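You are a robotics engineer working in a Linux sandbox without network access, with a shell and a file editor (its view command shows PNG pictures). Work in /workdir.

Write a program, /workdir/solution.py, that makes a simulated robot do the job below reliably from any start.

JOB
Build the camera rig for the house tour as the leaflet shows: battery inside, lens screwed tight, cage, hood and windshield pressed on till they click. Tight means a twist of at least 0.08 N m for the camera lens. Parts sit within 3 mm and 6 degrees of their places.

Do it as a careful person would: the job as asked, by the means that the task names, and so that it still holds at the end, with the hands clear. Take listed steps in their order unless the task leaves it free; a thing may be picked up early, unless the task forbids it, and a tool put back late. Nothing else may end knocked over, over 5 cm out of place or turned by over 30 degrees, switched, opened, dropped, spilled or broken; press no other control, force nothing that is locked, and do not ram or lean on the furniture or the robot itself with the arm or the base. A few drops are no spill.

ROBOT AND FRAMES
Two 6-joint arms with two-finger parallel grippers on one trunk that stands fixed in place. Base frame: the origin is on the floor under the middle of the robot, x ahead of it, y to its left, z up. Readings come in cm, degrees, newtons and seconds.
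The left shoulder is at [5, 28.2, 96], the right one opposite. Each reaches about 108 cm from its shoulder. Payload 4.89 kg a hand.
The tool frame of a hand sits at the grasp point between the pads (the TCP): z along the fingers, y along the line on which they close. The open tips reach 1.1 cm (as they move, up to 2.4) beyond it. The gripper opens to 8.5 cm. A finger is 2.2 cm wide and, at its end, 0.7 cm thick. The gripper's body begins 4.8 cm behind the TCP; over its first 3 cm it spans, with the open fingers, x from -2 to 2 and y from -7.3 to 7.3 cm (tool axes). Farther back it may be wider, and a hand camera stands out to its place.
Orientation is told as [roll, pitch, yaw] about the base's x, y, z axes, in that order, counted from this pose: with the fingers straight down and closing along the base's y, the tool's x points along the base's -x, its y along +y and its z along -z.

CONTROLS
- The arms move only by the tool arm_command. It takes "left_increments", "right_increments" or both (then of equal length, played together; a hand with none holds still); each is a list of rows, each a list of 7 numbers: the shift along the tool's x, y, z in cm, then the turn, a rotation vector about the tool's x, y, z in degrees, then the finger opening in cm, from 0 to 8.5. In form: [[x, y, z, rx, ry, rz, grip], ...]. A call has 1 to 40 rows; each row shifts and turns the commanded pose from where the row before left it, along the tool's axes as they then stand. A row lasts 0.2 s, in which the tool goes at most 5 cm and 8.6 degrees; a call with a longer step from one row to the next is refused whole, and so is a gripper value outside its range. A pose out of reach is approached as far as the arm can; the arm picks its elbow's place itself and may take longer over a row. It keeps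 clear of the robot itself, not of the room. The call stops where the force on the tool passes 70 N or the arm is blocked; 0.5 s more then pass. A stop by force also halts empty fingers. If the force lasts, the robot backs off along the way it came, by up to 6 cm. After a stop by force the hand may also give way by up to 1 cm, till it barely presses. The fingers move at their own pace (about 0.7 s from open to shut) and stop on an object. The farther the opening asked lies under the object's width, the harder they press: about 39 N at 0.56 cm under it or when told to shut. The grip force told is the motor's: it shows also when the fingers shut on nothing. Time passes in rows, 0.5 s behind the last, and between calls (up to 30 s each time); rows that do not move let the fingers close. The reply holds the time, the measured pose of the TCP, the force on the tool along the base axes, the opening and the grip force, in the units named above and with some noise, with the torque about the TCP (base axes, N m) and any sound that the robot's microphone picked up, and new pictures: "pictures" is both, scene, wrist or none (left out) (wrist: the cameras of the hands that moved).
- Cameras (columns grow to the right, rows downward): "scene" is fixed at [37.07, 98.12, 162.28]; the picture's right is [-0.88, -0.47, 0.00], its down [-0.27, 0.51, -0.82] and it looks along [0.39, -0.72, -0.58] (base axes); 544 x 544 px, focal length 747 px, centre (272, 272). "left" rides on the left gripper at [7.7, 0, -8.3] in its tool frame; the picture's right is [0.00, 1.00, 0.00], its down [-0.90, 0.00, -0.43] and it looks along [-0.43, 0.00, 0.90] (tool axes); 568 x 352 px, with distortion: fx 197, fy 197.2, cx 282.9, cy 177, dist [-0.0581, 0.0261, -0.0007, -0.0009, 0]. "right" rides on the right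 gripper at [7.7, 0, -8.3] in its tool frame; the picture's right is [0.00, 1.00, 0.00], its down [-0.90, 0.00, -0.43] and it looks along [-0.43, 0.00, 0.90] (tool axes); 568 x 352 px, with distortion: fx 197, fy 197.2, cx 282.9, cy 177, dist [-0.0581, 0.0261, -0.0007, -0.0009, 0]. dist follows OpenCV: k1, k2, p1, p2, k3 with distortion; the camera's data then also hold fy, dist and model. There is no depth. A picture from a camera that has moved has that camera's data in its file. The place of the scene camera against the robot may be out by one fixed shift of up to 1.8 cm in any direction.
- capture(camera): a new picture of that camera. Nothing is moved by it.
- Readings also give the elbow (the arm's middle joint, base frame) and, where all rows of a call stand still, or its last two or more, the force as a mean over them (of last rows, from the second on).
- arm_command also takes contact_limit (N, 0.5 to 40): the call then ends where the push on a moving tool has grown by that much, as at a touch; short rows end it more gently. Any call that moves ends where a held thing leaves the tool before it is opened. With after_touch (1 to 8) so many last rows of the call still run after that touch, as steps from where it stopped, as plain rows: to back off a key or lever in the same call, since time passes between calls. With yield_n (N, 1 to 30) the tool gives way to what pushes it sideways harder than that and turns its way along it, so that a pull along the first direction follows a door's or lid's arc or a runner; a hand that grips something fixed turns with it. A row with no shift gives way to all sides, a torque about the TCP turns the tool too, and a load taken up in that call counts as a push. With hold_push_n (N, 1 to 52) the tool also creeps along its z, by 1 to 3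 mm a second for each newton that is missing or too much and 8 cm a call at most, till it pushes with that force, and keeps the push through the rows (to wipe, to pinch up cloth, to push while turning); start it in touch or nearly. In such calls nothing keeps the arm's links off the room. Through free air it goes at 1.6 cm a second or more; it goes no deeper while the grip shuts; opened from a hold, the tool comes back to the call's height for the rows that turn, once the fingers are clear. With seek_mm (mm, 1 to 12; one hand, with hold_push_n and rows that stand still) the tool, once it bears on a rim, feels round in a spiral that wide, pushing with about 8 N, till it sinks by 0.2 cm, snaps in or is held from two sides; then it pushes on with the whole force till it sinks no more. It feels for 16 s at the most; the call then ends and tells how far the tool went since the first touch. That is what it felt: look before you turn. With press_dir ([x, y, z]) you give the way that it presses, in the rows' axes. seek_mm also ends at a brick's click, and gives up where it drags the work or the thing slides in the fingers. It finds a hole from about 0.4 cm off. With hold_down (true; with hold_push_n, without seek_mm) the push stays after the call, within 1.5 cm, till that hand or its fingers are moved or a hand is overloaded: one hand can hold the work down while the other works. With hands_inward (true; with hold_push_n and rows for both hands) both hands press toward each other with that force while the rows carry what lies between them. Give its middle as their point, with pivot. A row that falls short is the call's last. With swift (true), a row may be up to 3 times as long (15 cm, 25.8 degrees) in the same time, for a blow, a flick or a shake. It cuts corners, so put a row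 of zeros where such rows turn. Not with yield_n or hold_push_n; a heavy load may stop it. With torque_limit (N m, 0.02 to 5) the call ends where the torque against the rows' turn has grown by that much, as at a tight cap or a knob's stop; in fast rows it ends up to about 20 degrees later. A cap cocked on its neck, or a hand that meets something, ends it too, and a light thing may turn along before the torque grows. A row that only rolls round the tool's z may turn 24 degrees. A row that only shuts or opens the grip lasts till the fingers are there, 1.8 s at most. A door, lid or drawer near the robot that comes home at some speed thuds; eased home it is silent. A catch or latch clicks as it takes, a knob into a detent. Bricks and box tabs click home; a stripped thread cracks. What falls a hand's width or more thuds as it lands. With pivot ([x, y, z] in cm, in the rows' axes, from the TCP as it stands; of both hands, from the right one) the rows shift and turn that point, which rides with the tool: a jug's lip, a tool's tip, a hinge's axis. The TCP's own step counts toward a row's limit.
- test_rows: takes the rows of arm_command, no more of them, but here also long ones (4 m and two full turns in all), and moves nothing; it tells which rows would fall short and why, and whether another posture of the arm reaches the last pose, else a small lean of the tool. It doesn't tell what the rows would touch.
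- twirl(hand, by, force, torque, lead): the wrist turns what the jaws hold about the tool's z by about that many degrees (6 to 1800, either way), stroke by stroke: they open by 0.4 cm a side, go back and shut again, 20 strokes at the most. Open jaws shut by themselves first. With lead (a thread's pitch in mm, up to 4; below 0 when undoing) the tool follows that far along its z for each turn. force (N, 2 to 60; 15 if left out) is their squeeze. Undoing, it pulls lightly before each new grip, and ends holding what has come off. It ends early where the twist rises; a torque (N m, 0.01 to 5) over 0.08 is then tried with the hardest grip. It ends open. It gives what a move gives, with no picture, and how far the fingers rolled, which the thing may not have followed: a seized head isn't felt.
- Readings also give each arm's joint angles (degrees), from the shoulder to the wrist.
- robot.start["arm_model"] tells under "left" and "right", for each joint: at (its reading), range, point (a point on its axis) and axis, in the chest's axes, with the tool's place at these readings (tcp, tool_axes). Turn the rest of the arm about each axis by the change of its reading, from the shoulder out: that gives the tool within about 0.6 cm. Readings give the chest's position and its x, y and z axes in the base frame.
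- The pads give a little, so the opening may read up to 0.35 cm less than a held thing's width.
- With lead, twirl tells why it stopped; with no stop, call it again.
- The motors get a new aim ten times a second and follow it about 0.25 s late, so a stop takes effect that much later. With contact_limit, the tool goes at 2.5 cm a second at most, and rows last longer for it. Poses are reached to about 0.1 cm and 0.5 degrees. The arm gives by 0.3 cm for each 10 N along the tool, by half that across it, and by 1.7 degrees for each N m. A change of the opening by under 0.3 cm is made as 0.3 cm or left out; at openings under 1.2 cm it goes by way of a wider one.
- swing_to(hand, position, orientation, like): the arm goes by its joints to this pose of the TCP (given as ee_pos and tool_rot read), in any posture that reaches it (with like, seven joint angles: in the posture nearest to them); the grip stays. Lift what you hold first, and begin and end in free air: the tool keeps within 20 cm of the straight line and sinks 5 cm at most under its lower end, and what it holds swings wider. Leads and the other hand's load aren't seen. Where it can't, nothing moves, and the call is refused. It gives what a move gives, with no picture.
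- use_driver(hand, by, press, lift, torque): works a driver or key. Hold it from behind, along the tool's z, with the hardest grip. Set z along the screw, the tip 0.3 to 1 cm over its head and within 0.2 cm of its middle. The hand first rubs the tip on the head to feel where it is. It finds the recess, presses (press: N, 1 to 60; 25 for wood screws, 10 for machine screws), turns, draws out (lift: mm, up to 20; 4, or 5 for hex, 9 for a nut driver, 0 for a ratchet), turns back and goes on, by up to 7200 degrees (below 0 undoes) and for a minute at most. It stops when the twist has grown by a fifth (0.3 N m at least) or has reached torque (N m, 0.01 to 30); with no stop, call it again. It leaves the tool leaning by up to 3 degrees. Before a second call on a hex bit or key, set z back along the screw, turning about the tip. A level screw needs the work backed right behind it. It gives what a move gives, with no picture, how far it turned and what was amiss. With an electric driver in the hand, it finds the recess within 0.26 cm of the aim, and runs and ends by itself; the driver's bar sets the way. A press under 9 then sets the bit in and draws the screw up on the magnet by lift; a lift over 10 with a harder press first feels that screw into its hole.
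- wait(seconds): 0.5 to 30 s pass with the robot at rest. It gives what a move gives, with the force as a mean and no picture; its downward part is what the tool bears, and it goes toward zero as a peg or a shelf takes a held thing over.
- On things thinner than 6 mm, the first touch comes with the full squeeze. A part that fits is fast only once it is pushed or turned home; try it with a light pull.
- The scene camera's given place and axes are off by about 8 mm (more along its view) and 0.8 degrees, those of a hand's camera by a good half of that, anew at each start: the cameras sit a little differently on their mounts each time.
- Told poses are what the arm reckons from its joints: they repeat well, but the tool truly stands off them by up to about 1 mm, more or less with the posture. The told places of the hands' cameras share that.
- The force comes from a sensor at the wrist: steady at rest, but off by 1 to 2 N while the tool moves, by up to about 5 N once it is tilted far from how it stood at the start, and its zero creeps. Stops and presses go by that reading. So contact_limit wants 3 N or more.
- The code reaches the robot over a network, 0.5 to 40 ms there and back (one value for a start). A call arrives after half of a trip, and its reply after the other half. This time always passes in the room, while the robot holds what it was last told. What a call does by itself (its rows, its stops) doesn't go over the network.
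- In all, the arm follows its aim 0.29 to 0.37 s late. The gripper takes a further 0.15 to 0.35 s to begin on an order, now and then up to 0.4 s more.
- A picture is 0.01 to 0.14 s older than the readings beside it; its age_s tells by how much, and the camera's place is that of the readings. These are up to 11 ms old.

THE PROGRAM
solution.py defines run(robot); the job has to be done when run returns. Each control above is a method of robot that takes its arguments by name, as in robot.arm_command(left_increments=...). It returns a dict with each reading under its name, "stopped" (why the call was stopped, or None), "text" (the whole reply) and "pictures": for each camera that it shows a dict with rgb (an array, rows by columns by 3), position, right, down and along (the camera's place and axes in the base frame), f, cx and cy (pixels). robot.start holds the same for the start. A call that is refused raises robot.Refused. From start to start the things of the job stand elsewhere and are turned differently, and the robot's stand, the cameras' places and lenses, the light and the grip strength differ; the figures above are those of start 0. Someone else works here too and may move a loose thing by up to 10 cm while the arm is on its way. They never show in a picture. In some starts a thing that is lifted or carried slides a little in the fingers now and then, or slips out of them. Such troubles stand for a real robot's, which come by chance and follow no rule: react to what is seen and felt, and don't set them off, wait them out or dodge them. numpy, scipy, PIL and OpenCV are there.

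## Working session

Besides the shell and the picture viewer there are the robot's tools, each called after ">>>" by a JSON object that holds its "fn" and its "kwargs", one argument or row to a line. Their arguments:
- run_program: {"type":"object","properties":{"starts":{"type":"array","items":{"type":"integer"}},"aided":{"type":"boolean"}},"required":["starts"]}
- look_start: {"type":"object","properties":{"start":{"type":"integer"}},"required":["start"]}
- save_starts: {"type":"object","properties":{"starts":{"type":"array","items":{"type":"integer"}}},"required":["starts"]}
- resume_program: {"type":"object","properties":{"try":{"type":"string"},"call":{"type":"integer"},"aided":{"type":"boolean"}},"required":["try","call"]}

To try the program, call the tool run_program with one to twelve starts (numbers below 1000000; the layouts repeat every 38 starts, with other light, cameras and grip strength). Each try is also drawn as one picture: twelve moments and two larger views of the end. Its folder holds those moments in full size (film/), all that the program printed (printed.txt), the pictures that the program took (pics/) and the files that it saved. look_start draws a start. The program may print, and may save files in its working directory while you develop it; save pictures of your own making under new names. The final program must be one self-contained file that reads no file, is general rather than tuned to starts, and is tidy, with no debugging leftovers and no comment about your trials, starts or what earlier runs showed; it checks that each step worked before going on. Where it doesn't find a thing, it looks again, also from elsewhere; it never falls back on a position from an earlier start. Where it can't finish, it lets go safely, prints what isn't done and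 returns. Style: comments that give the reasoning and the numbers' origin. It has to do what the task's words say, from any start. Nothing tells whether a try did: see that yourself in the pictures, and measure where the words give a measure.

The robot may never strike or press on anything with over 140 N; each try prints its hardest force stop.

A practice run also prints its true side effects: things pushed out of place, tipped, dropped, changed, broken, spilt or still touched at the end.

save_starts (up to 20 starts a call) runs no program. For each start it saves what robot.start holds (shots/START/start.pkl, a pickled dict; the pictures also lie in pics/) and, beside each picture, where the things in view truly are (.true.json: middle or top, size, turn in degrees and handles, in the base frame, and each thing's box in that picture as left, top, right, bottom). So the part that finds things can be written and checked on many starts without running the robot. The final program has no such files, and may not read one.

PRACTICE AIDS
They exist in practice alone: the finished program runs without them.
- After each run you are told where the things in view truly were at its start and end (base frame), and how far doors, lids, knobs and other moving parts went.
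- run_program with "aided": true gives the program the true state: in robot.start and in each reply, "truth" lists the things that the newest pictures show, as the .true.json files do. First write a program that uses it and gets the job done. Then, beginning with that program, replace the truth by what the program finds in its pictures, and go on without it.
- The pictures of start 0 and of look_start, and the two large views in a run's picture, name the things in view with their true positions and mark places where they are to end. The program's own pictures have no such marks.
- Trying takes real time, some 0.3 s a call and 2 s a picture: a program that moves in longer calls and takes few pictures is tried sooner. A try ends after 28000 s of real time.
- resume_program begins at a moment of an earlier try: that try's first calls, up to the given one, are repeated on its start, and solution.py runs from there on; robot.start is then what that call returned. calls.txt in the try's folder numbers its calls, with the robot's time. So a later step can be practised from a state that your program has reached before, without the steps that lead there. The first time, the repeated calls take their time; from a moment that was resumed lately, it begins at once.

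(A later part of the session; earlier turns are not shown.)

```bash
cd /workdir && cat src/f_view.py src/g_fit.py
```

```text
# ----------------------------------------------------------------------------------------------
# Pictures
# ----------------------------------------------------------------------------------------------

# Where a hand's camera is meant to sit in the tool frame (x: picture's right, z: its view).
CAMERA_MOUNT = frame((7.7, 0, -8.3), (-0.4304, 0, 0.9026), Y)


# Each paint's colours from full light to deep shade, with their share in per cent. They are read
# from the hands' pictures after scaling these so that the table's median colour is WOOD.
WOOD = (200, 153, 100)
SWATCHES = {
    BLACK: "5e5a58:12 67503a:5 403b39:15 34261c:29 2f251e:31 180b0a:2 0f0d0c:6",
    GREY: "848080:64 5b504a:14 523f31:16 332e2a:5",
    PALE: "b4afac:70 857669:12 7b6c5e:12 64503f:6",
    METAL: "c2bab6:13 857972:19 8b7056:9 64564a:22 5e4d3e:23 654933:7 3f1814:6",
    RED: "ec8b81:8 da5349:7 ae2c22:26 752b1c:11 85180c:11 711610:30 4b0604:6",
    BLUE: "8392b5:11 526b9b:13 4166a0:14 635f68:11 625551:9 3d455d:25 3c3c47:17",
    GLASS: "c8c7cb:6 7b7980:9 53535f:16 47495a:18 393f53:51",
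    GREEN: "e6e8eb:6 737a76:11 44514d:14 304340:14 28423f:21 213e3c:26 193d3c:7",
    ORANGE: "d2a779:5 ba854d:11 b87d3d:19 bc7b34:15 b97226:21 9b5c20:17 915621:12",
    YELLOW: "c3a260:8 c7aa4f:11 c0a23b:15 bd9e2e:28 916a17:13 7f5c25:11 7f5919:14",
    PANEL: "a5906e:44 847051:32 725d3e:16 5e5141:8",
    PAPER: "c8bcb2:83 95695f:5 6c6157:12",
    BOARD: "c8b28e:95 69533a:5",
    TABLE: "d6ae84:10 cea06c:15 c79661:30 be8d58:45",
    ROOM: "918379:14 786d67:42 635851:19 5e4e41:14 4f2a17:3 292523:8",
}
# Colours are compared by brightness, warmth and greenness, each in units of its usual scatter.
TONES = np.array([[1 / 3, 1, -0.5], [1 / 3, 0, 1], [1 / 3, -1, -0.5]]) / [0.16, 0.1, 0.04]


def tone(colours):
    return (np.log(np.add(colours, 15.0)) @ TONES).astype(np.float32)


PAINT_TONES = [tone([list(bytes.fromhex(s[:6])) for s in text.split()]) for text in SWATCHES.values()]
PAINT_SHARES = [[int(s[7:]) for s in text.split()] for text in SWATCHES.values()]
MEAN_TONES = np.array([np.average(t, 0, s) for t, s in zip(PAINT_TONES, PAINT_SHARES)])
# A face that looks up is brighter than an upright one, which the table's wood tints warm.
LIT = np.array([3.5, -3.0, 0.0])


def paint_odds(colours):
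    """The log likelihood of each colour (n, 3) under each paint: (n, paints)."""
    tones = tone(colours)
    odds = np.zeros((len(SWATCHES), len(tones)), np.float32)
    for paint in SWATCHES:
        for swatch, share in zip(PAINT_TONES[paint], PAINT_SHARES[paint]):
            apart = tones - swatch
            # Student's t with five degrees of freedom: its long tails forgive odd light.
            odds[paint] += share / (1 + np.einsum("ij,ij->i", apart, apart) / 5) ** 4
    return np.log(odds.T + 0.02 * odds.mean(0)[:, None] + 0.01)


class Eye:
    """A hand's camera: its lens, how it sits off its told place, and its colour cast."""

    def __init__(self, picture):
        self.size = np.array(np.shape(picture["rgb"])[1::-1])
        self.focal = np.array([picture["f"], picture.get("fy", picture["f"])])
        self.centre = np.array([picture["cx"], picture["cy"]])
        self.dist = np.array(picture.get("dist", np.zeros(5)), float)
        self.error = np.eye(4)
        self.gain = np.ones(3, np.float32)
        # One ray for each square of 2 x 2 pixels, in the camera's own frame.
        grid = np.stack(np.meshgrid(*(np.arange(0.5, n, 2) for n in self.size)), -1)
        flat = cv2.undistortPointsIter(((grid - self.centre) / self.focal).reshape(-1, 1, 2),
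                                       np.eye(3), self.dist, None, None, (3, 20, 1e-7))[:, 0]
        self.rays, self.grid_shape = unit(np.c_[flat, np.ones(len(flat))]), grid.shape[:2]

    def pixels(self, points):
        """Where points in the camera's own frame are seen (OpenCV's lens model)."""
        depth = np.maximum(points[..., 2], 0.5)
        x, y = (np.clip(points[..., i] / depth, -2, 2) for i in (0, 1))
        k1, k2, p1, p2, k3 = self.dist.tolist()
        r2 = x * x + y * y
        near = np.minimum(r2, 3.2)      # the model holds only out to the picture's corners
        scale = 1 + near * (k1 + near * (k2 + near * k3))
        (cx, cy), (fx, fy) = self.centre.tolist(), self.focal.tolist()
        return np.stack([cx + fx * (x * scale + 2 * p1 * x * y + p2 * (r2 + 2 * x * x)),
                         cy + fy * (y * scale + 2 * p2 * x * y + p1 * (r2 + 2 * y * y))], -1)

    def inside(self, pixels, margin=0):
        (u, v), (right, bottom) = np.moveaxis(pixels, -1, 0), (self.size - 1 - margin).tolist()
        return (u >= margin) & (u <= right) & (v >= margin) & (v <= bottom)


class View:
    """One picture, with the robot as it stood in it."""

    def __init__(self, picture, eye, robot_bulk, pads):
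        self.rgb = np.asarray(picture["rgb"], np.uint8)
        self.told = frame(np.array(picture["position"]), picture["along"], picture["right"])
        self.eye, self.robot_bulk, self.pads = eye, robot_bulk, pads
        self.arm_error = np.eye(4)
        self.drawn = {}

    @property
    def pose(self):
        return self.told @ self.arm_error @ self.eye.error

    def project(self, points):
        return self.eye.pixels(apply(inv(self.pose), points))

    def image(self):
        return self.rgb.astype(np.float32) / 255

    def colours(self):
        """The picture at half its size, one row for each of the eye's rays."""
        small = cv2.resize(self.rgb, self.eye.grid_shape[::-1], interpolation=cv2.INTER_AREA)
        return small.reshape(-1, 3).astype(np.float32)

    def odds(self):
        return paint_odds(self.colours * self.eye.gain)

    def draw(self, thing):
        """Depth and paint along each of the eye's rays, of one thing or (None) of the robot."""
        T = self.pose if thing is None else inv(thing.pose) @ self.pose
        if thing not in self.drawn or not np.allclose(self.drawn[thing][0], T, atol=0.004):
            rays = self.eye.rays @ T[:3, :3].T
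            if thing is None:
                depth, paint = self.robot_bulk.grown(0.1).cast(T[:3, 3], rays), ROOM
            else:
                depth, _, paint = thing.shape.cast(T[:3, 3], rays)
            hit = np.flatnonzero(np.isfinite(depth))
            self.drawn[thing] = T, hit, depth[hit], np.broadcast_to(paint, depth.shape)[hit]
        return self.drawn[thing][1:]


class Backdrop:
    """What a view should show of the things that are known, to weigh guesses against."""

    def __init__(self, view, things):
        self.view, self.back = view, inv(view.pose)
        self.depth = np.full(len(view.eye.rays), 500.0, np.float32)
        self.paint = np.full(len(view.eye.rays), ROOM)
        for thing in [None, *things]:
            hit, depth, paint = view.draw(thing)
            nearer = depth < self.depth[hit]
            self.depth[hit[nearer]], self.paint[hit[nearer]] = depth[nearer], paint[nearer]
        # A single pixel counts for 3 at most, since neighbouring ones err together.
        known = view.odds[np.arange(len(self.paint)), self.paint]
        # What is seen against a known part, or against the leaflet's print, counts for less.
        most = np.where(self.paint <= PAPER, 0.7, 3).astype(np.float32)
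        self.gains = np.clip(view.odds - known[:, None], -3, most[:, None])

    def cells(self, points):
        """For points in the camera's frame: the number of the ray, and whether they are seen."""
        eye = self.view.eye
        pixels = eye.pixels(points)
        seen = eye.inside(pixels) & (points[..., 2] > 3)
        column, row = np.moveaxis(((pixels + 0.5) / 2).astype(np.int32), -1, 0)
        cell = (row * eye.grid_shape[1] + column) * seen
        distance = np.sqrt(np.einsum("...i,...i->...", points, points))
        return cell, seen & (distance < self.depth[cell] + 0.5)


# ----------------------------------------------------------------------------------------------
# Fine fitting: things and cameras are moved till the models' edges lie on those in the pictures
# ----------------------------------------------------------------------------------------------

class Freedom:
    """A way in which some things may be off together: sigma holds how far, in cm along and in
    degrees about the axes of the pivot."""

    def __init__(self, things, pivot, sigma):
        self.things, self.pivot, self.sigma = things, pivot.copy(), np.array(sigma, float)
        self.moved = np.zeros(6)

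    def move(self, step):
        self.moved += step
        D = self.pivot @ small_move(step) @ inv(self.pivot)
        self.pivot = D @ self.pivot
        for thing in self.things:
            thing.pose = D @ thing.pose


def small_move(step):
    return pose(step[..., :3]) @ turn(step[..., 3:])


def loose(thing, cm=1.0, degrees=10.0):
    return Freedom([thing], thing.pose @ pose(thing.shape.middle), [cm] * 3 + [degrees] * 3)


def standing(things, cm=1.0, degrees=10.0):
    """Flat on the table: free to slide and turn, but hardly to lift or lean."""
    return Freedom(things, things[0].pose, [cm, cm, 0.01, 0.05, 0.05, degrees])


def first_hit(eye, rays, bulk, things):
    """Along each ray: the distance to the robot's bulk or to one of the things, and its paint."""
    depth, paint = bulk.cast(eye, rays), np.full(len(rays), ROOM)
    for thing in things:
        back = inv(thing.pose)
        distance, _, hit = thing.shape.cast(apply(back, eye), rays @ back[:3, :3].T)
        paint, depth = np.where(distance < depth, hit, paint), np.minimum(distance, depth)
    return depth, paint


class Edges:
    """The edge points of one shape that one view should show, and the change of tone at each."""

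    def __init__(self, view, shape, T, bulk, others):
        eye, self.view = view.pose[:3, 3], view
        distance = np.linalg.norm(apply(T, shape.middle) - eye)
        step = 1 + int(distance / 25) + int(shape.radius / 12)      # about 3 pixels apart
        points, across, paints, normals = shape.outline(apply(inv(T), eye), step)
        # An edge needs two free pixels on either side.
        aside = across * 2 * distance / view.eye.focal[0]
        rays = apply(T, np.vstack([points - aside, points + aside])) - eye
        depth, behind = first_hit(eye, unit(rays), bulk, others)
        seen = (depth > np.linalg.norm(rays, axis=1) - 0.1).reshape(2, -1).all(0)
        seen &= view.eye.inside(view.project(apply(T, points)), 5)
        lit = np.where(paints < 0, 0, np.clip(normals @ T[2, :3], 0, 1) - 0.4)
        paints = np.where(paints < 0, behind.reshape(2, -1), paints)
        tones = MEAN_TONES[paints] + lit[..., None] * LIT
        change = (tones[1] - tones[0]) * ~np.isin(paints, (ROOM, PAPER)).any(0)[:, None]
        self.points, self.across, self.change = points[seen], across[seen], change[seen]

    def measure(self, T, sigma):
        """For each point: how many pixels across the edge the picture has it, how clearly, and
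        how the point's pixel would follow a shift in the base frame."""
        points, view = apply(T, self.points), self.view
        pixels = view.project(points)
        slope = np.stack([view.project(points + 1e-3 * e) - pixels for e in (X, Y, Z)], -1) / 1e-3
        across = self.across @ T[:3, :3].T
        along = unit((slope @ np.cross(across, points - view.pose[:3, 3])[..., None])[..., 0])
        normal = along[:, ::-1] * [1, -1]
        normal *= np.sign((normal[:, None] @ slope @ across[..., None])[:, 0])
        offsets = np.arange(-3 * sigma - 1.5, 3 * sigma + 1.51, 0.5)
        line = (pixels[:, None] + offsets[:, None] * normal[:, None]).astype(np.float32)
        profile = np.mean([cv2.remap(view.image, line + np.float32(k * along[:, None]), None,
                                     cv2.INTER_CUBIC, borderMode=cv2.BORDER_REPLICATE)
                           for k in (-1, 0, 1)], 0)
        gradient = 2 * ndimage.gaussian_filter1d(profile, 1.2, 1, order=1)
        level = ndimage.gaussian_filter1d(profile, 3, 1)
        change = np.linalg.norm(gradient, axis=2)
        # An edge hardly counts where its tone goes against a clear expectation, as does that of
        # a thin rim's other side.
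        agrees = (unit(gradient / (level + 0.06) @ TONES) @ unit(self.change)[..., None])[..., 0]
        sure = np.clip(np.linalg.norm(self.change, axis=1, keepdims=True) / 2 - 0.5, 0, 1)
        trust = 1 - sure * np.clip(0.5 - 1.5 * agrees, 0, 0.9)
        contrast = change / (level.mean(2) + 0.1)
        # Of the steepest places take the nearest one that is clear; grain stays under 0.015.
        peak = (change[:, 1:-1] > change[:, :-2]) & (change[:, 1:-1] >= change[:, 2:])
        merit = peak * (trust * np.minimum(contrast, 0.12)
                        * np.exp(-0.5 * (offsets / sigma) ** 2))[:, 1:-1]
        k, each = merit.argmax(1) + 1, np.arange(len(points))
        before, top, after = (change[each, k + i] for i in (-1, 0, 1))
        between = np.clip(0.5 * (before - after) / np.minimum(before - 2 * top + after, -1e-9), -1, 1)
        clear = np.clip((contrast[each, k] - 0.015) / 0.08, 0, 1) * trust[each, k] * (merit.max(1) > 0)
        return points, offsets[k] + 0.5 * between, clear, (normal[..., None] * slope).sum(1)


def lever(pivot, points, slope):
    """How the pixels follow a small move along and about the axes of the pivot."""
    slope = slope @ pivot[:3, :3]
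    return np.c_[slope, np.radians(np.cross(apply(inv(pivot), points), slope))]


def fit(views, freedoms, scene, sigmas=(3, 2.5, 2, 1.7, 1.4, 1.2, 1, 0.8, 0.8), arm_error=0.05, calibrate=False):
    """Gauss-Newton on the edges, which are looked for within ever fewer pixels (sigmas).

    Each picture's own place may be off by arm_error cm. With calibrate, the cameras' seats on
    their mounts are found too, for which the finger pads in each picture serve as marks.
    Returns for each thing the share of its edges that the pictures show where they should be."""
    things = list(dict.fromkeys(thing for f in freedoms for thing in f.things))
    eyes = list(dict.fromkeys(view.eye for view in views)) if calibrate else []
    unknowns = freedoms + views + eyes
    column = {unknown: 6 * i + np.arange(6) for i, unknown in enumerate(unknowns)}
    spread = np.concatenate([f.sigma for f in freedoms]
                            + [[arm_error] * 3 + [2 * arm_error] * 3] * len(views)
                            + [[1.0] * 6] * len(eyes))
    for view in views:
        view.arm_error = np.eye(4)
    for turn_number, sigma in enumerate(sigmas):
        if turn_number % 3 == 0:
            seen = [(thing, None, Edges(view, thing.shape, thing.pose, view.robot_bulk,
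                                        [t for t in scene if t is not thing]))
                    for view in views for thing in things]
            seen += [(None, T, Edges(view, PAD_SHAPE, T, PAD_ROOT.at(T), []))
                     for view in views if calibrate for T in view.pads]
        so_far = np.concatenate([f.moved for f in freedoms] + [
            np.r_[E[:3, 3], turn_vector(E)]
            for E in [view.arm_error for view in views] + [eye.error for eye in eyes]])
        H, b = np.diag(spread ** -2.0), -so_far / spread ** 2
        found = {thing: [] for thing in things}
        for thing, T, edges in seen:
            if len(edges.points) < 4:
                continue
            view = edges.view
            points, off, clear, slope = edges.measure(thing.pose if thing else T, sigma)
            levers = {f: lever(f.pivot, points, slope) for f in freedoms if thing in f.things}
            if thing:
                levers[view] = -lever(view.pose, points, slope)
                found[thing].append(np.minimum(2 * clear, 1) * (np.abs(off) < 1))
            if calibrate:
                levers[view.eye] = -lever(view.pose, points, slope)
            J, at = np.hstack(list(levers.values())), np.concatenate([column[u] for u in levers])
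            weight = clear / (1 + (off / (0.6 * sigma)) ** 2) * (1.0 if thing else 0.15)
            H[np.ix_(at, at)] += J.T @ (J * weight[:, None])
            b[at] += J.T @ (weight * off)
        step = np.linalg.solve(H, b)
        for f in freedoms:
            f.move(step[column[f]])
        for view in views:
            view.arm_error = view.arm_error @ small_move(step[column[view]])
        for eye in eyes:
            eye.error = eye.error @ small_move(step[column[eye]])
    return {thing: np.concatenate(shares + [np.zeros(5)]).mean() for thing, shares in found.items()}
```

```bash
cd /workdir && cat src/h_search.py src/i_grasp.py src/j_hand.py
```

```text
# ----------------------------------------------------------------------------------------------
# Searching: guesses at a thing's pose are weighed by how much better they explain the colours
# ----------------------------------------------------------------------------------------------

# All that the hands' cameras can survey, in cells of 1 cm: their x and y.
FIELD = np.stack(np.meshgrid(np.arange(45, 150.0), np.arange(-85, 86.0), indexing="ij"), -1)


def weigh(shape, guesses, backdrops, count=64):
    """For each guessed pose: the gain in log likelihood times the area that it covers (cm2, as a
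    mean over the views), the mean gain of a visible point, and how many views' worth is seen."""
    points, paints, areas = shape.faces
    total, gain, seen = np.zeros((3, len(guesses)))
    for backdrop in backdrops:
        T = (backdrop.back @ guesses).astype(np.float32)
        middle = apply(T, shape.middle[None])[:, 0]
        some = np.flatnonzero(middle[:, 2] + shape.radius > 0.45 * np.linalg.norm(middle, axis=1))
        axes = T[some, :3, :3]
        side = ((middle[some, None] @ axes)[:, 0] @ -DIRECTIONS.T).argmax(1)
        cell, visible = backdrop.cells(
            points[side, :count] @ np.swapaxes(axes, 1, 2) + T[some, None, :3, 3])
        mean = (backdrop.gains[cell, paints[side, :count]] * visible).mean(1)
        total[some] += mean * areas[side]
        gain[some] += mean
        seen[some] += visible.mean(1)
    return total / (seen + 0.15 * len(backdrops)), gain / (seen + 0.02), seen


def lowest(shape, poses):
    return (poses[..., 2, :3] @ shape.hull.T).min(-1) + poses[..., 2, 3]


def climb(shape, guesses, backdrops, sigma, rounds=10, count=64):
    """Improves each guess by random steps along and about the base's axes: every round moves to
    the mean of its best tenth, and the next one draws its steps 0.78 times as long."""
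    random = np.random.default_rng(0)
    each = np.arange(len(guesses))[:, None]
    for shrunk in 0.78 ** np.arange(rounds):
        pivots = pose(apply(guesses, shape.middle[None]))
        steps = random.normal(size=(len(guesses), 120, 6)) * sigma * shrunk
        tried = pivots @ small_move(steps) @ inv(pivots) @ guesses[:, None]
        scores = weigh(shape, tried.reshape(-1, 4, 4), backdrops, count)[0].reshape(steps.shape[:2])
        if sigma[2]:        # nothing reaches into the table
            scores -= shape.radius ** 2 * np.maximum(TABLE_TOP - 0.1 - lowest(shape, tried), 0)
        step = steps[each, np.argsort(-scores)[:, :12]].mean(1, keepdims=True)
        guesses = (pivots @ small_move(step) @ inv(pivots))[:, 0] @ guesses
    return guesses


def get_used_to(eye, views):
    """First estimates of a camera's colour cast and of its shift on the mount, from pictures
    of the table that were all taken with the jaws equally open."""
    wood = []
    for view in views:
        T = view.pose
        rays = eye.rays @ T[:3, :3].T
        x, y, _ = (T[:3, 3] + rays * (TABLE_TOP - T[2, 3]) / np.minimum(rays[:, 2:], -1e-6)).T
        ahead = (x > 66) & (x < 100) & (np.abs(y) < 55)     # mostly table, wherever it stands
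        ahead[view.draw(None)[0]] = False
        wood.append(view.colours[ahead])
    wood = np.vstack(wood)
    warmth = tone(wood)[:, 1]
    eye.gain = (WOOD / np.median(wood[warmth > np.median(warmth) - 1], 0)).astype(np.float32)
    # The fingers are where no picture shows wood. Their outline must have wood on its outside only.
    free = np.any([view.odds[:, [TABLE, BOARD]].max(1) > view.odds[:, [BLACK, GREY]].max(1) + 1
                   for view in views], 0).reshape(eye.grid_shape)
    points, outward = [], []
    for T in inv(views[0].told) @ views[0].pads:
        on_pad, across, paints, _ = PAD_SHAPE.outline(inv(T)[:3, 3])
        side = (paints[1] < 0) * 1.0 - (paints[0] < 0)
        points.append(apply(T, on_pad[side != 0]))
        outward.append((across * side[:, None])[side != 0] @ T[:3, :3].T)
    points, outward, best = np.vstack(points), np.vstack(outward), np.zeros(3)
    for step in (0.25, 0.1, 0.04):
        shifts = best + step * np.array(list(itertools.product(range(-7, 8), repeat=3))) * [1, 1, 1.7]
        outside, inside = (ndimage.map_coordinates(1.0 * free, np.moveaxis(eye.pixels(
            points + sign * (step + 0.05) * outward - shifts[:, None])[..., ::-1] - 0.5, -1, 0) / 2,
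            order=1) for sign in (1, -1))
        best = shifts[(outside - inside).sum(1).argmax()]
    eye.error = pose(best)


def gain_map(backdrops, paints, height):
    """For each cell of the FIELD, this high over the table: how much one of the paints gains."""
    points = np.dstack([FIELD, np.full(FIELD.shape[:2], TABLE_TOP + height)])
    total, seen = np.zeros((2, *FIELD.shape[:2]))
    for backdrop in backdrops:
        cell, visible = backdrop.cells(apply(backdrop.back, points))
        total[visible] += backdrop.gains[cell[visible]][:, paints].max(-1)
        seen += visible
    return total / (seen + 1)


def find_table(table, views):
    """The table stands square to the robot; it is where a rectangle of its size holds most wood."""
    wood = gain_map([Backdrop(view, []) for view in views], [TABLE, BOARD], 0)
    size = (table.shape.high - table.shape.low)[:2].round().astype(int)
    best = ndimage.uniform_filter(wood, size, mode="constant").argmax()
    table.pose = shift(*FIELD.reshape(-1, 2)[best], TABLE_TOP)
    return fit(views, [standing([table])], [table], (5, 4, 3, 2, 1.5), 0.3)[table]


def likely_places(thing, backdrops, where, count=60):
    """Spots where the views show one of the thing's paints unexplained."""
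    radius, paints = thing.shape.radius, np.unique(thing.shape.faces[1])
    best = np.max([ndimage.gaussian_filter(gain_map(backdrops, paints, height), radius / 6)
                   for height in ((0.6, 1.8, 3.1, 4.6) if thing.ups else (0.6,))], 0)
    best[~where] = -np.inf
    places = []
    while len(places) < count and best.max() > -np.inf:
        places.append(FIELD.reshape(-1, 2)[best.argmax()])
        best[np.linalg.norm(FIELD - places[-1], axis=-1) < 1 + radius / 10] = -np.inf
    return np.array(places)


def distinct(thing, guesses, scores, count):
    """The best guesses that do not stand for the same pose, nor all for the same place.
    Most things are found upright, so every other pick favours that."""
    kept, scores = [], scores.copy()
    middles = apply(guesses, thing.shape.middle[None])[:, 0]
    upright = np.where(guesses[:, 2, 2] > 0.8, 1, 0.4)
    while len(kept) < count and scores.max() > -np.inf:
        kept.append((scores * upright ** (len(kept) % 2)).argmax())
        near = np.flatnonzero(np.linalg.norm(middles - middles[kept[-1]], axis=1)
                              < 1 + thing.shape.radius / 2)
        turned = gap(guesses[kept[-1]] @ thing.symmetries, guesses[near, None])[1].min(1)
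        scores[near] *= 0.9
        scores[near[turned < 35]] = -np.inf
    return guesses[kept]


def settle_on(thing, guesses, views, scene, backdrops):
    """Fits the edges from each guess and keeps the pose that colours and edges back best."""
    results = []
    for guess in guesses:
        thing.pose = guess
        freedom = loose(thing) if thing.ups else standing([thing])
        support = fit(views, [freedom], scene, arm_error=0.05 if thing.ups else 0.15)[thing]
        score, gain, _ = weigh(thing.shape, thing.pose[None], backdrops, 400)
        usual = 1.15 if thing.pose[2, 2] > 0.8 else 1       # most things are found upright
        results.append((score[0] * support * usual, gain[0], support, thing.pose))
    _, gain, support, thing.pose = max(results, key=lambda result: result[0])
    return gain, support


def search(thing, views, scene, where):
    """Looks for the thing all over the table, in every way that it may lie."""
    shape, others = thing.shape, [t for t in scene if t is not thing]
    backdrops = [Backdrop(view, others) for view in views]
    stances = pose(-apply(thing.stances, shape.middle[None])[:, 0] * [1, 1, 0]) @ thing.stances
    stances[:, 2, 3] += TABLE_TOP + (0.4 - lowest(shape, stances) if thing.ups else 0)
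    places = likely_places(thing, backdrops, where)
    guesses = (pose(np.c_[places, np.zeros(len(places))])[:, None] @ stances).reshape(-1, 4, 4)
    count = 32 if shape.radius < 12 else 200
    guesses = distinct(thing, guesses, weigh(shape, guesses, backdrops, count)[0], 14)
    reach = 0.5 + shape.radius / 12
    sigma = [reach, reach, 0.5, 12, 12, 12] if thing.ups else [reach, reach, 0, 0, 0, 8]
    guesses = climb(shape, guesses, backdrops, np.array(sigma), 10, 2 * count)
    scores = weigh(shape, guesses, backdrops, 400)[0]
    cells = (apply(guesses, shape.middle[None])[:, 0, :2] - FIELD[0, 0]).T
    scores *= ndimage.map_coordinates(1.0 * where, cells, order=1) > 0
    best = scores >= scores.max() - 0.35 * abs(scores.max())
    near = [view for view in views if view.eye.inside(view.project(
        apply(guesses[best], shape.middle[None])), -20 * shape.radius).any()]
    return settle_on(thing, distinct(thing, guesses[best], scores[best], 5), near, scene, backdrops)


# ----------------------------------------------------------------------------------------------
# The parts: where each belongs and how it can be gripped
# ----------------------------------------------------------------------------------------------

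class Grip:
    """Poses of the TCP in a part's frame that close on the same two faces, with their costs."""

    def __init__(self, width, poses, costs):
        self.width, self.poses, self.costs = width, poses, costs
        self.opening = min(width + 1.4, 8.5)
        self.bulk = finger_bulk(width + 0.1) + hand_bulk(self.opening)


def find_grasps(part, across, *extents):
    """The Grip on two faces of a box in the part's frame; across numbers the closing axis.

    For each direction of approach, in steps of 15 degrees, it keeps the fingertip positions with
    the best hold: of all, and of those that stay over the table or over the host's rim."""
    ends, closing = np.array([span(extent) for extent in extents], float), np.eye(3)[across]
    grip = Grip(np.ptp(ends[across]), None, None)
    ends[across] = ends[across].mean()
    cells = [np.linspace(a, b, int((b - a) / 0.2) + 1) for a, b in ends]
    face = np.array(list(itertools.product(*cells)))
    # A round part touches along a line, which holds about as well as a strip of 1.5 cm.
    cell_area = np.prod([b - a or 1.5 for a, b in np.delete(ends, across, 0)]) / len(face)
    floors = [(up, (part.shape.hull @ up).min() + margin) for up in part.ups or [Z]
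              for margin in (0.25, 0.9)]
    floors += [(part.way, (part.shape.hull @ part.way).min() + part.rim + 0.2)]
    first = frame(ends.mean(1), np.roll(closing, 1), np.roll(closing, 2))
    poses, costs = [], []
    for F in (first @ turn(Y, a) @ turn(Z, b) for a in range(0, 360, 15) for b in (0, 180)):
        x, _, z = apply(inv(F), face).T
        tips = np.array(list(itertools.product(np.arange(-8, 9) * 0.35, [0],
                                               z.min() + np.arange(0.6, 5, 0.1))))
        aside, behind = 1.1 - np.abs(x - tips[:, :1]), tips[:, 2:] - z
        touch = np.clip(np.minimum(aside, np.minimum(behind, 3.76 - behind)) / 0.5, 0, 1)
        area = touch.sum(1) * cell_area
        tips, touch, area = tips[area > 0.4], touch[area > 0.4], area[area > 0.4]
        # Weight and push twist the part in the jaws unless they pass through the touched patch.
        touch /= touch.sum(1, keepdims=True)
        arm = touch @ face - part.shape.middle * Z
        cost = (1.5 / area + 0.3 * np.abs(touch @ x - tips[:, 0]) + 0.05 * np.linalg.norm(arm, axis=1)
                + 0.4 * np.linalg.norm(np.cross(arm, part.way), axis=1))
        tried = F @ pose(tips - fingertip(grip.width) * Z)
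        hands = grip.bulk.at(tried)
        cost[hands.clearance(part.bulk, 0.1) < 0.04] = np.inf
        above = [np.isfinite(cost)] + [-hands.reach(-up) >= floor for up, floor in floors]
        best = {np.where(a & b, cost, np.inf).argmin()
                for a, b in itertools.combinations_with_replacement(above, 2)
                if (a & b & above[0]).any()}
        poses += [tried[k] for k in sorted(best)]
        costs += [cost[k] for k in sorted(best)]
    grip.poses, grip.costs = np.array(poses), np.array(costs)
    return grip


class Part(Thing):
    """seat: its pose on its host. It comes off along way, in its own frame, and is clear of the
    host after rim cm. faces: for find_grasps. push: the force that makes it click, if it does."""

    def __init__(self, name, host, seat, rim, faces, spins=1, ups=(), way=Z, push=0, squeeze=0.0):
        super().__init__(name, spins, ups)
        self.host, self.seat, self.rim, self.way = host, seat, rim, way
        self.faces, self.push, self.squeeze = faces, push, squeeze
        self.on = self.fast = False

    def grips(self):
        return [find_grasps(self, *faces) for faces in self.faces]

    @property
    def home(self):
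        return self.like(self.host.pose @ self.seat, self.pose)


def make_parts():
    """The parts in the leaflet's order. Seats and rims were felt out with the robot's hand."""
    any_side, round_part = [Z, -Z, Y, -Y, X, -X], {"spins": 24, "ups": [Z, Y, -Z]}
    column, cell = (3.56, 2.96, (5.5, 10)), (2.4, 1.8, (0, 6.2))
    tripod = Part("tripod", None, None, 0, [(0, *column), (1, *column)])
    battery = Part("battery", tripod, shift(z=5.2), 4.8, [(0, *cell), (1, *cell)], 2, [Z, Y, X])
    cage = Part("cage", tripod, shift(z=8.8), 1.2,
                [(1, 4.58, 3.98, (0, 4.57)), (0, 6.48, 3.98, (3.4, 4.57)),
                 (0, 4.58, 3.98, (0, 2.85))], ups=any_side[:4], push=30)
    body = (5.6, 5.54, (0, 3.19))
    camera = Part("camera", cage, shift(0, 1.6, 6.2) @ turn(X, 90), 1.17, [(0, *body), (1, *body)],
                  ups=any_side, way=Y)
    lens = Part("lens", camera, shift(0, 0.57, 3.2), 0.55, [(0, 3.32, 0, (0.5, 2.28))], **round_part)
    hood = Part("hood", lens, shift(z=2.38), 0.65, [(0, 4.08, 0, (0.72, 2.0))], push=20,
                **round_part)
    light = Part("light", cage, shift(6.9, 0, 3.4), 1.57,
                 [(1, 4.0, (-1.0, 1.16), (2.9, 6.44)), (0, 5.38, (-1.7, 1.16), (2.16, 6.44))],
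                 ups=any_side)
    gel = Part("filter", light, shift(0, -1.21, 2.55), 3.89, [(1, 4.0, 0.28, (0, 5.32))], 2, [Z, Y, X])
    microphone = Part("microphone", cage, shift(-6.7, 0, 3.4), 1.78,
                      [(0, 1.6, 0, (4.3, 7.85)), (0, 1.6, 0, (0, 3.8))], **round_part)
    windshield = Part("windshield", microphone, shift(z=4.25), 3.9, [(0, 3.38, 0, (0.42, 4.14))],
                      push=10, squeeze=2.3, **round_part)       # foam: 4 N at this opening
    return [tripod, battery, cage, camera, lens, hood, light, gel, microphone, windshield]


# ----------------------------------------------------------------------------------------------
# One arm with its gripper and camera
# ----------------------------------------------------------------------------------------------

class Trouble(Exception):
    """Something did not go as it should, so the table has to be looked at anew."""


class Hand:
    def __init__(self, robot, side):
        self.robot, self.side = robot, side
        self.kin, self.eye = Kinematics(robot.start, side), Eye(robot.start["pictures"][side])
        self.mirror = np.array([1, 1 if side == "left" else -1, 1])
        self.load = self.grasp = None       # the held part, and the TCP's pose in its frame
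        self.snaps = 0
        self.read(robot.start)
        self.opening = min(self.width, 8.5)

    def read(self, reply):
        """Takes in a reply, and returns why the call was stopped."""
        side = self.side
        axes = Rotation.from_euler("xyz", reply[side + "_tool_rot"], degrees=True).as_matrix()
        self.T = pose(reply[side + "_ee_pos"], axes @ FINGERS_DOWN)
        self.q = np.array(reply[side + "_joint angles"])[JOINTS]
        self.width = min(reply[side + "_width"], 8.5)
        self.force = np.array(reply[side + "_contact_force"])
        self.text = reply["text"]
        self.snaps += any("heard" in line and ("snap" in line or "click" in line)
                          for line in self.text.splitlines())
        if self.load:
            self.load.pose = self.T @ inv(self.grasp)
            if "left the tool" in (reply["stopped"] or ""):
                self.lose()
        return reply["stopped"]

    def take(self, part):
        self.load, self.grasp = part, inv(part.pose) @ self.T
        part.views, part.on = [], False

    def lose(self):
        part, self.load = self.load, None
        raise Trouble(f"the {part.name} has slipped out of the {self.side} hand")

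    # What the arm can do

    def bulk(self):
        return arm_bulk(self.kin, self.q).grown(0.7) + hand_bulk(self.width).at(self.T)

    def strain(self, q):
        """A cost that grows toward a stretched elbow, a folded wrist or a joint's end."""
        slack = np.min([q[:, 2] - 10, 75 - np.abs(q[:, 4] - 90),
                        np.minimum(q - self.kin.low, self.kin.high - q).min(1) - 4], 0)
        with np.errstate(invalid="ignore"):
            return np.where(slack > 0, np.exp(-slack / 8), np.inf)

    def room(self, poses, hand, obstacles):
        """For each pose of the TCP, which carries the bulk hand: the gap to the obstacles and to
        the arm's own forearm; minus infinity where it is out of reach."""
        q = self.kin.inverse(poses)
        gaps = np.full(len(q), -np.inf)
        able = np.flatnonzero(np.isfinite(self.strain(q)))
        forearm = bar(self.kin.points[2], self.kin.points[3], 4.5)
        for k in np.array_split(able, len(able) // 500 + 1) if len(able) else ():
            whole = arm_bulk(self.kin, q[k]).grown(0.7) + hand.at(poses[k])
            folded = hand.at(inv(self.kin.links(q[k])[:, 2]) @ poses[k])
            gaps[k] = np.minimum(whole.clearance(obstacles), folded.clearance(forearm))
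        return gaps

    def legs(self, stops, cm, degrees):
        """Poses through the stops in steps of at most this size. The TCP goes straight, while the
        hand turns as it would if the joints turned evenly. None if a stop is out of reach."""
        q, poses = self.kin.inverse(stops), []
        if np.isnan(q).any():
            return None
        for A, B, qa, qb in zip(stops, stops[1:], q, q[1:]):
            coarse = self.kin.forward(np.linspace(qa, qb, 21))
            turned = 20 * gap(coarse[:-1], coarse[1:])[1].max()
            count = int(max(gap(A, B)[0] / cm, turned / degrees)) + 1
            leg = self.kin.forward(np.linspace(qa, qb, count + 1))
            leg[:, :3, 3] = np.linspace(A[:3, 3], B[:3, 3], count + 1)
            poses += [*leg[1:-1], B, B]     # a row of rest keeps the corner from being cut
        return np.array(poses)

    def route(self, goal, obstacles):
        """Stops on a way to the goal that keeps 1.5 cm clear, or as much as its ends allow.
        Low ways are tried first, so that a load would not fall far."""
        hand = hand_bulk(self.width)
        if self.load:
            hand += self.load.bulk.at(inv(self.grasp))
        ends = np.array([self.T, goal])
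        spare = self.room(ends, hand, obstacles)
        random = np.random.default_rng(0)
        for attempt in range(300 if spare[1] > 0 else 0):
            top = ends[:, 2, 3].max() + 4 * (attempt - 1)
            offsets = np.outer(top - ends[:, 2, 3], Z)
            if attempt > 6:
                offsets = random.normal((-3, 0, 7), 3 + attempt / 25, (2, 3))
            stops = np.array([self.T, *pose(offsets) @ ends, goal]) if attempt else ends
            poses = self.legs(stops, 1.0, 3.0)
            if poses is not None:
                need = np.minimum((spare - 0.1 + 0.2 * gap(poses[:, None], ends)[0]).min(1), 1.5)
                if (self.room(poses, hand, obstacles) >= np.maximum(need, -3)).all():
                    return stops
        raise Trouble(f"the {self.side} arm finds no free way")

    # Moves

    def rows(self, steps, **options):
        rows = np.c_[steps[:, :3, 3], turn_vector(steps), np.full(len(steps), self.opening)]
        increments = {self.side + "_increments": rows.tolist()}
        return self.read(self.robot.arm_command(**increments, **options))

    def follow(self, poses, **options):
        """Moves through the poses, a row for each; returns why it stopped, or None."""
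        for first in range(0, len(poses), 40):
            chain = np.concatenate([[self.T], poses[first:first + 40]])
            distance, angle = gap(*chain[:2])
            if distance > 4.9 or angle > 8.4:       # the arm has lagged behind its last call
                return self.line(chain[1]) or self.follow(poses[first + 1:], **options)
            stopped = self.rows(inv(chain[:-1]) @ chain[1:], **options)
            if stopped:
                return stopped
        return None

    def line(self, goal, step=2.0, **options):
        distance, angle = gap(self.T, goal)
        count = int(max(distance / step, angle / 6)) + 1
        return self.follow(blend(self.T, goal, np.arange(1, count + 1) / count), **options)

    def settle(self, goal):
        """Goes straight to a near goal, as closely as the arm's steps of 1 mm and 0.5 degrees let it."""
        for _ in range(3):
            if self.line(goal):
                raise Trouble(f"the {self.side} arm was stopped")
            distance, angle = gap(self.T, goal)
            if distance < 0.09 and angle < 0.6:
                break

    def travel(self, goal, obstacles):
        if self.follow(self.legs(self.route(goal, obstacles), 3.5, 7.0)):
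            raise Trouble(f"the {self.side} arm was stopped on its way")
        self.settle(goal)

    def jaws(self, opening):
        if opening != self.opening:
            self.opening = opening
            self.rows(np.eye(4)[None])

    def picture(self):
        return self.robot.capture(camera=self.side)["pictures"][self.side]
```

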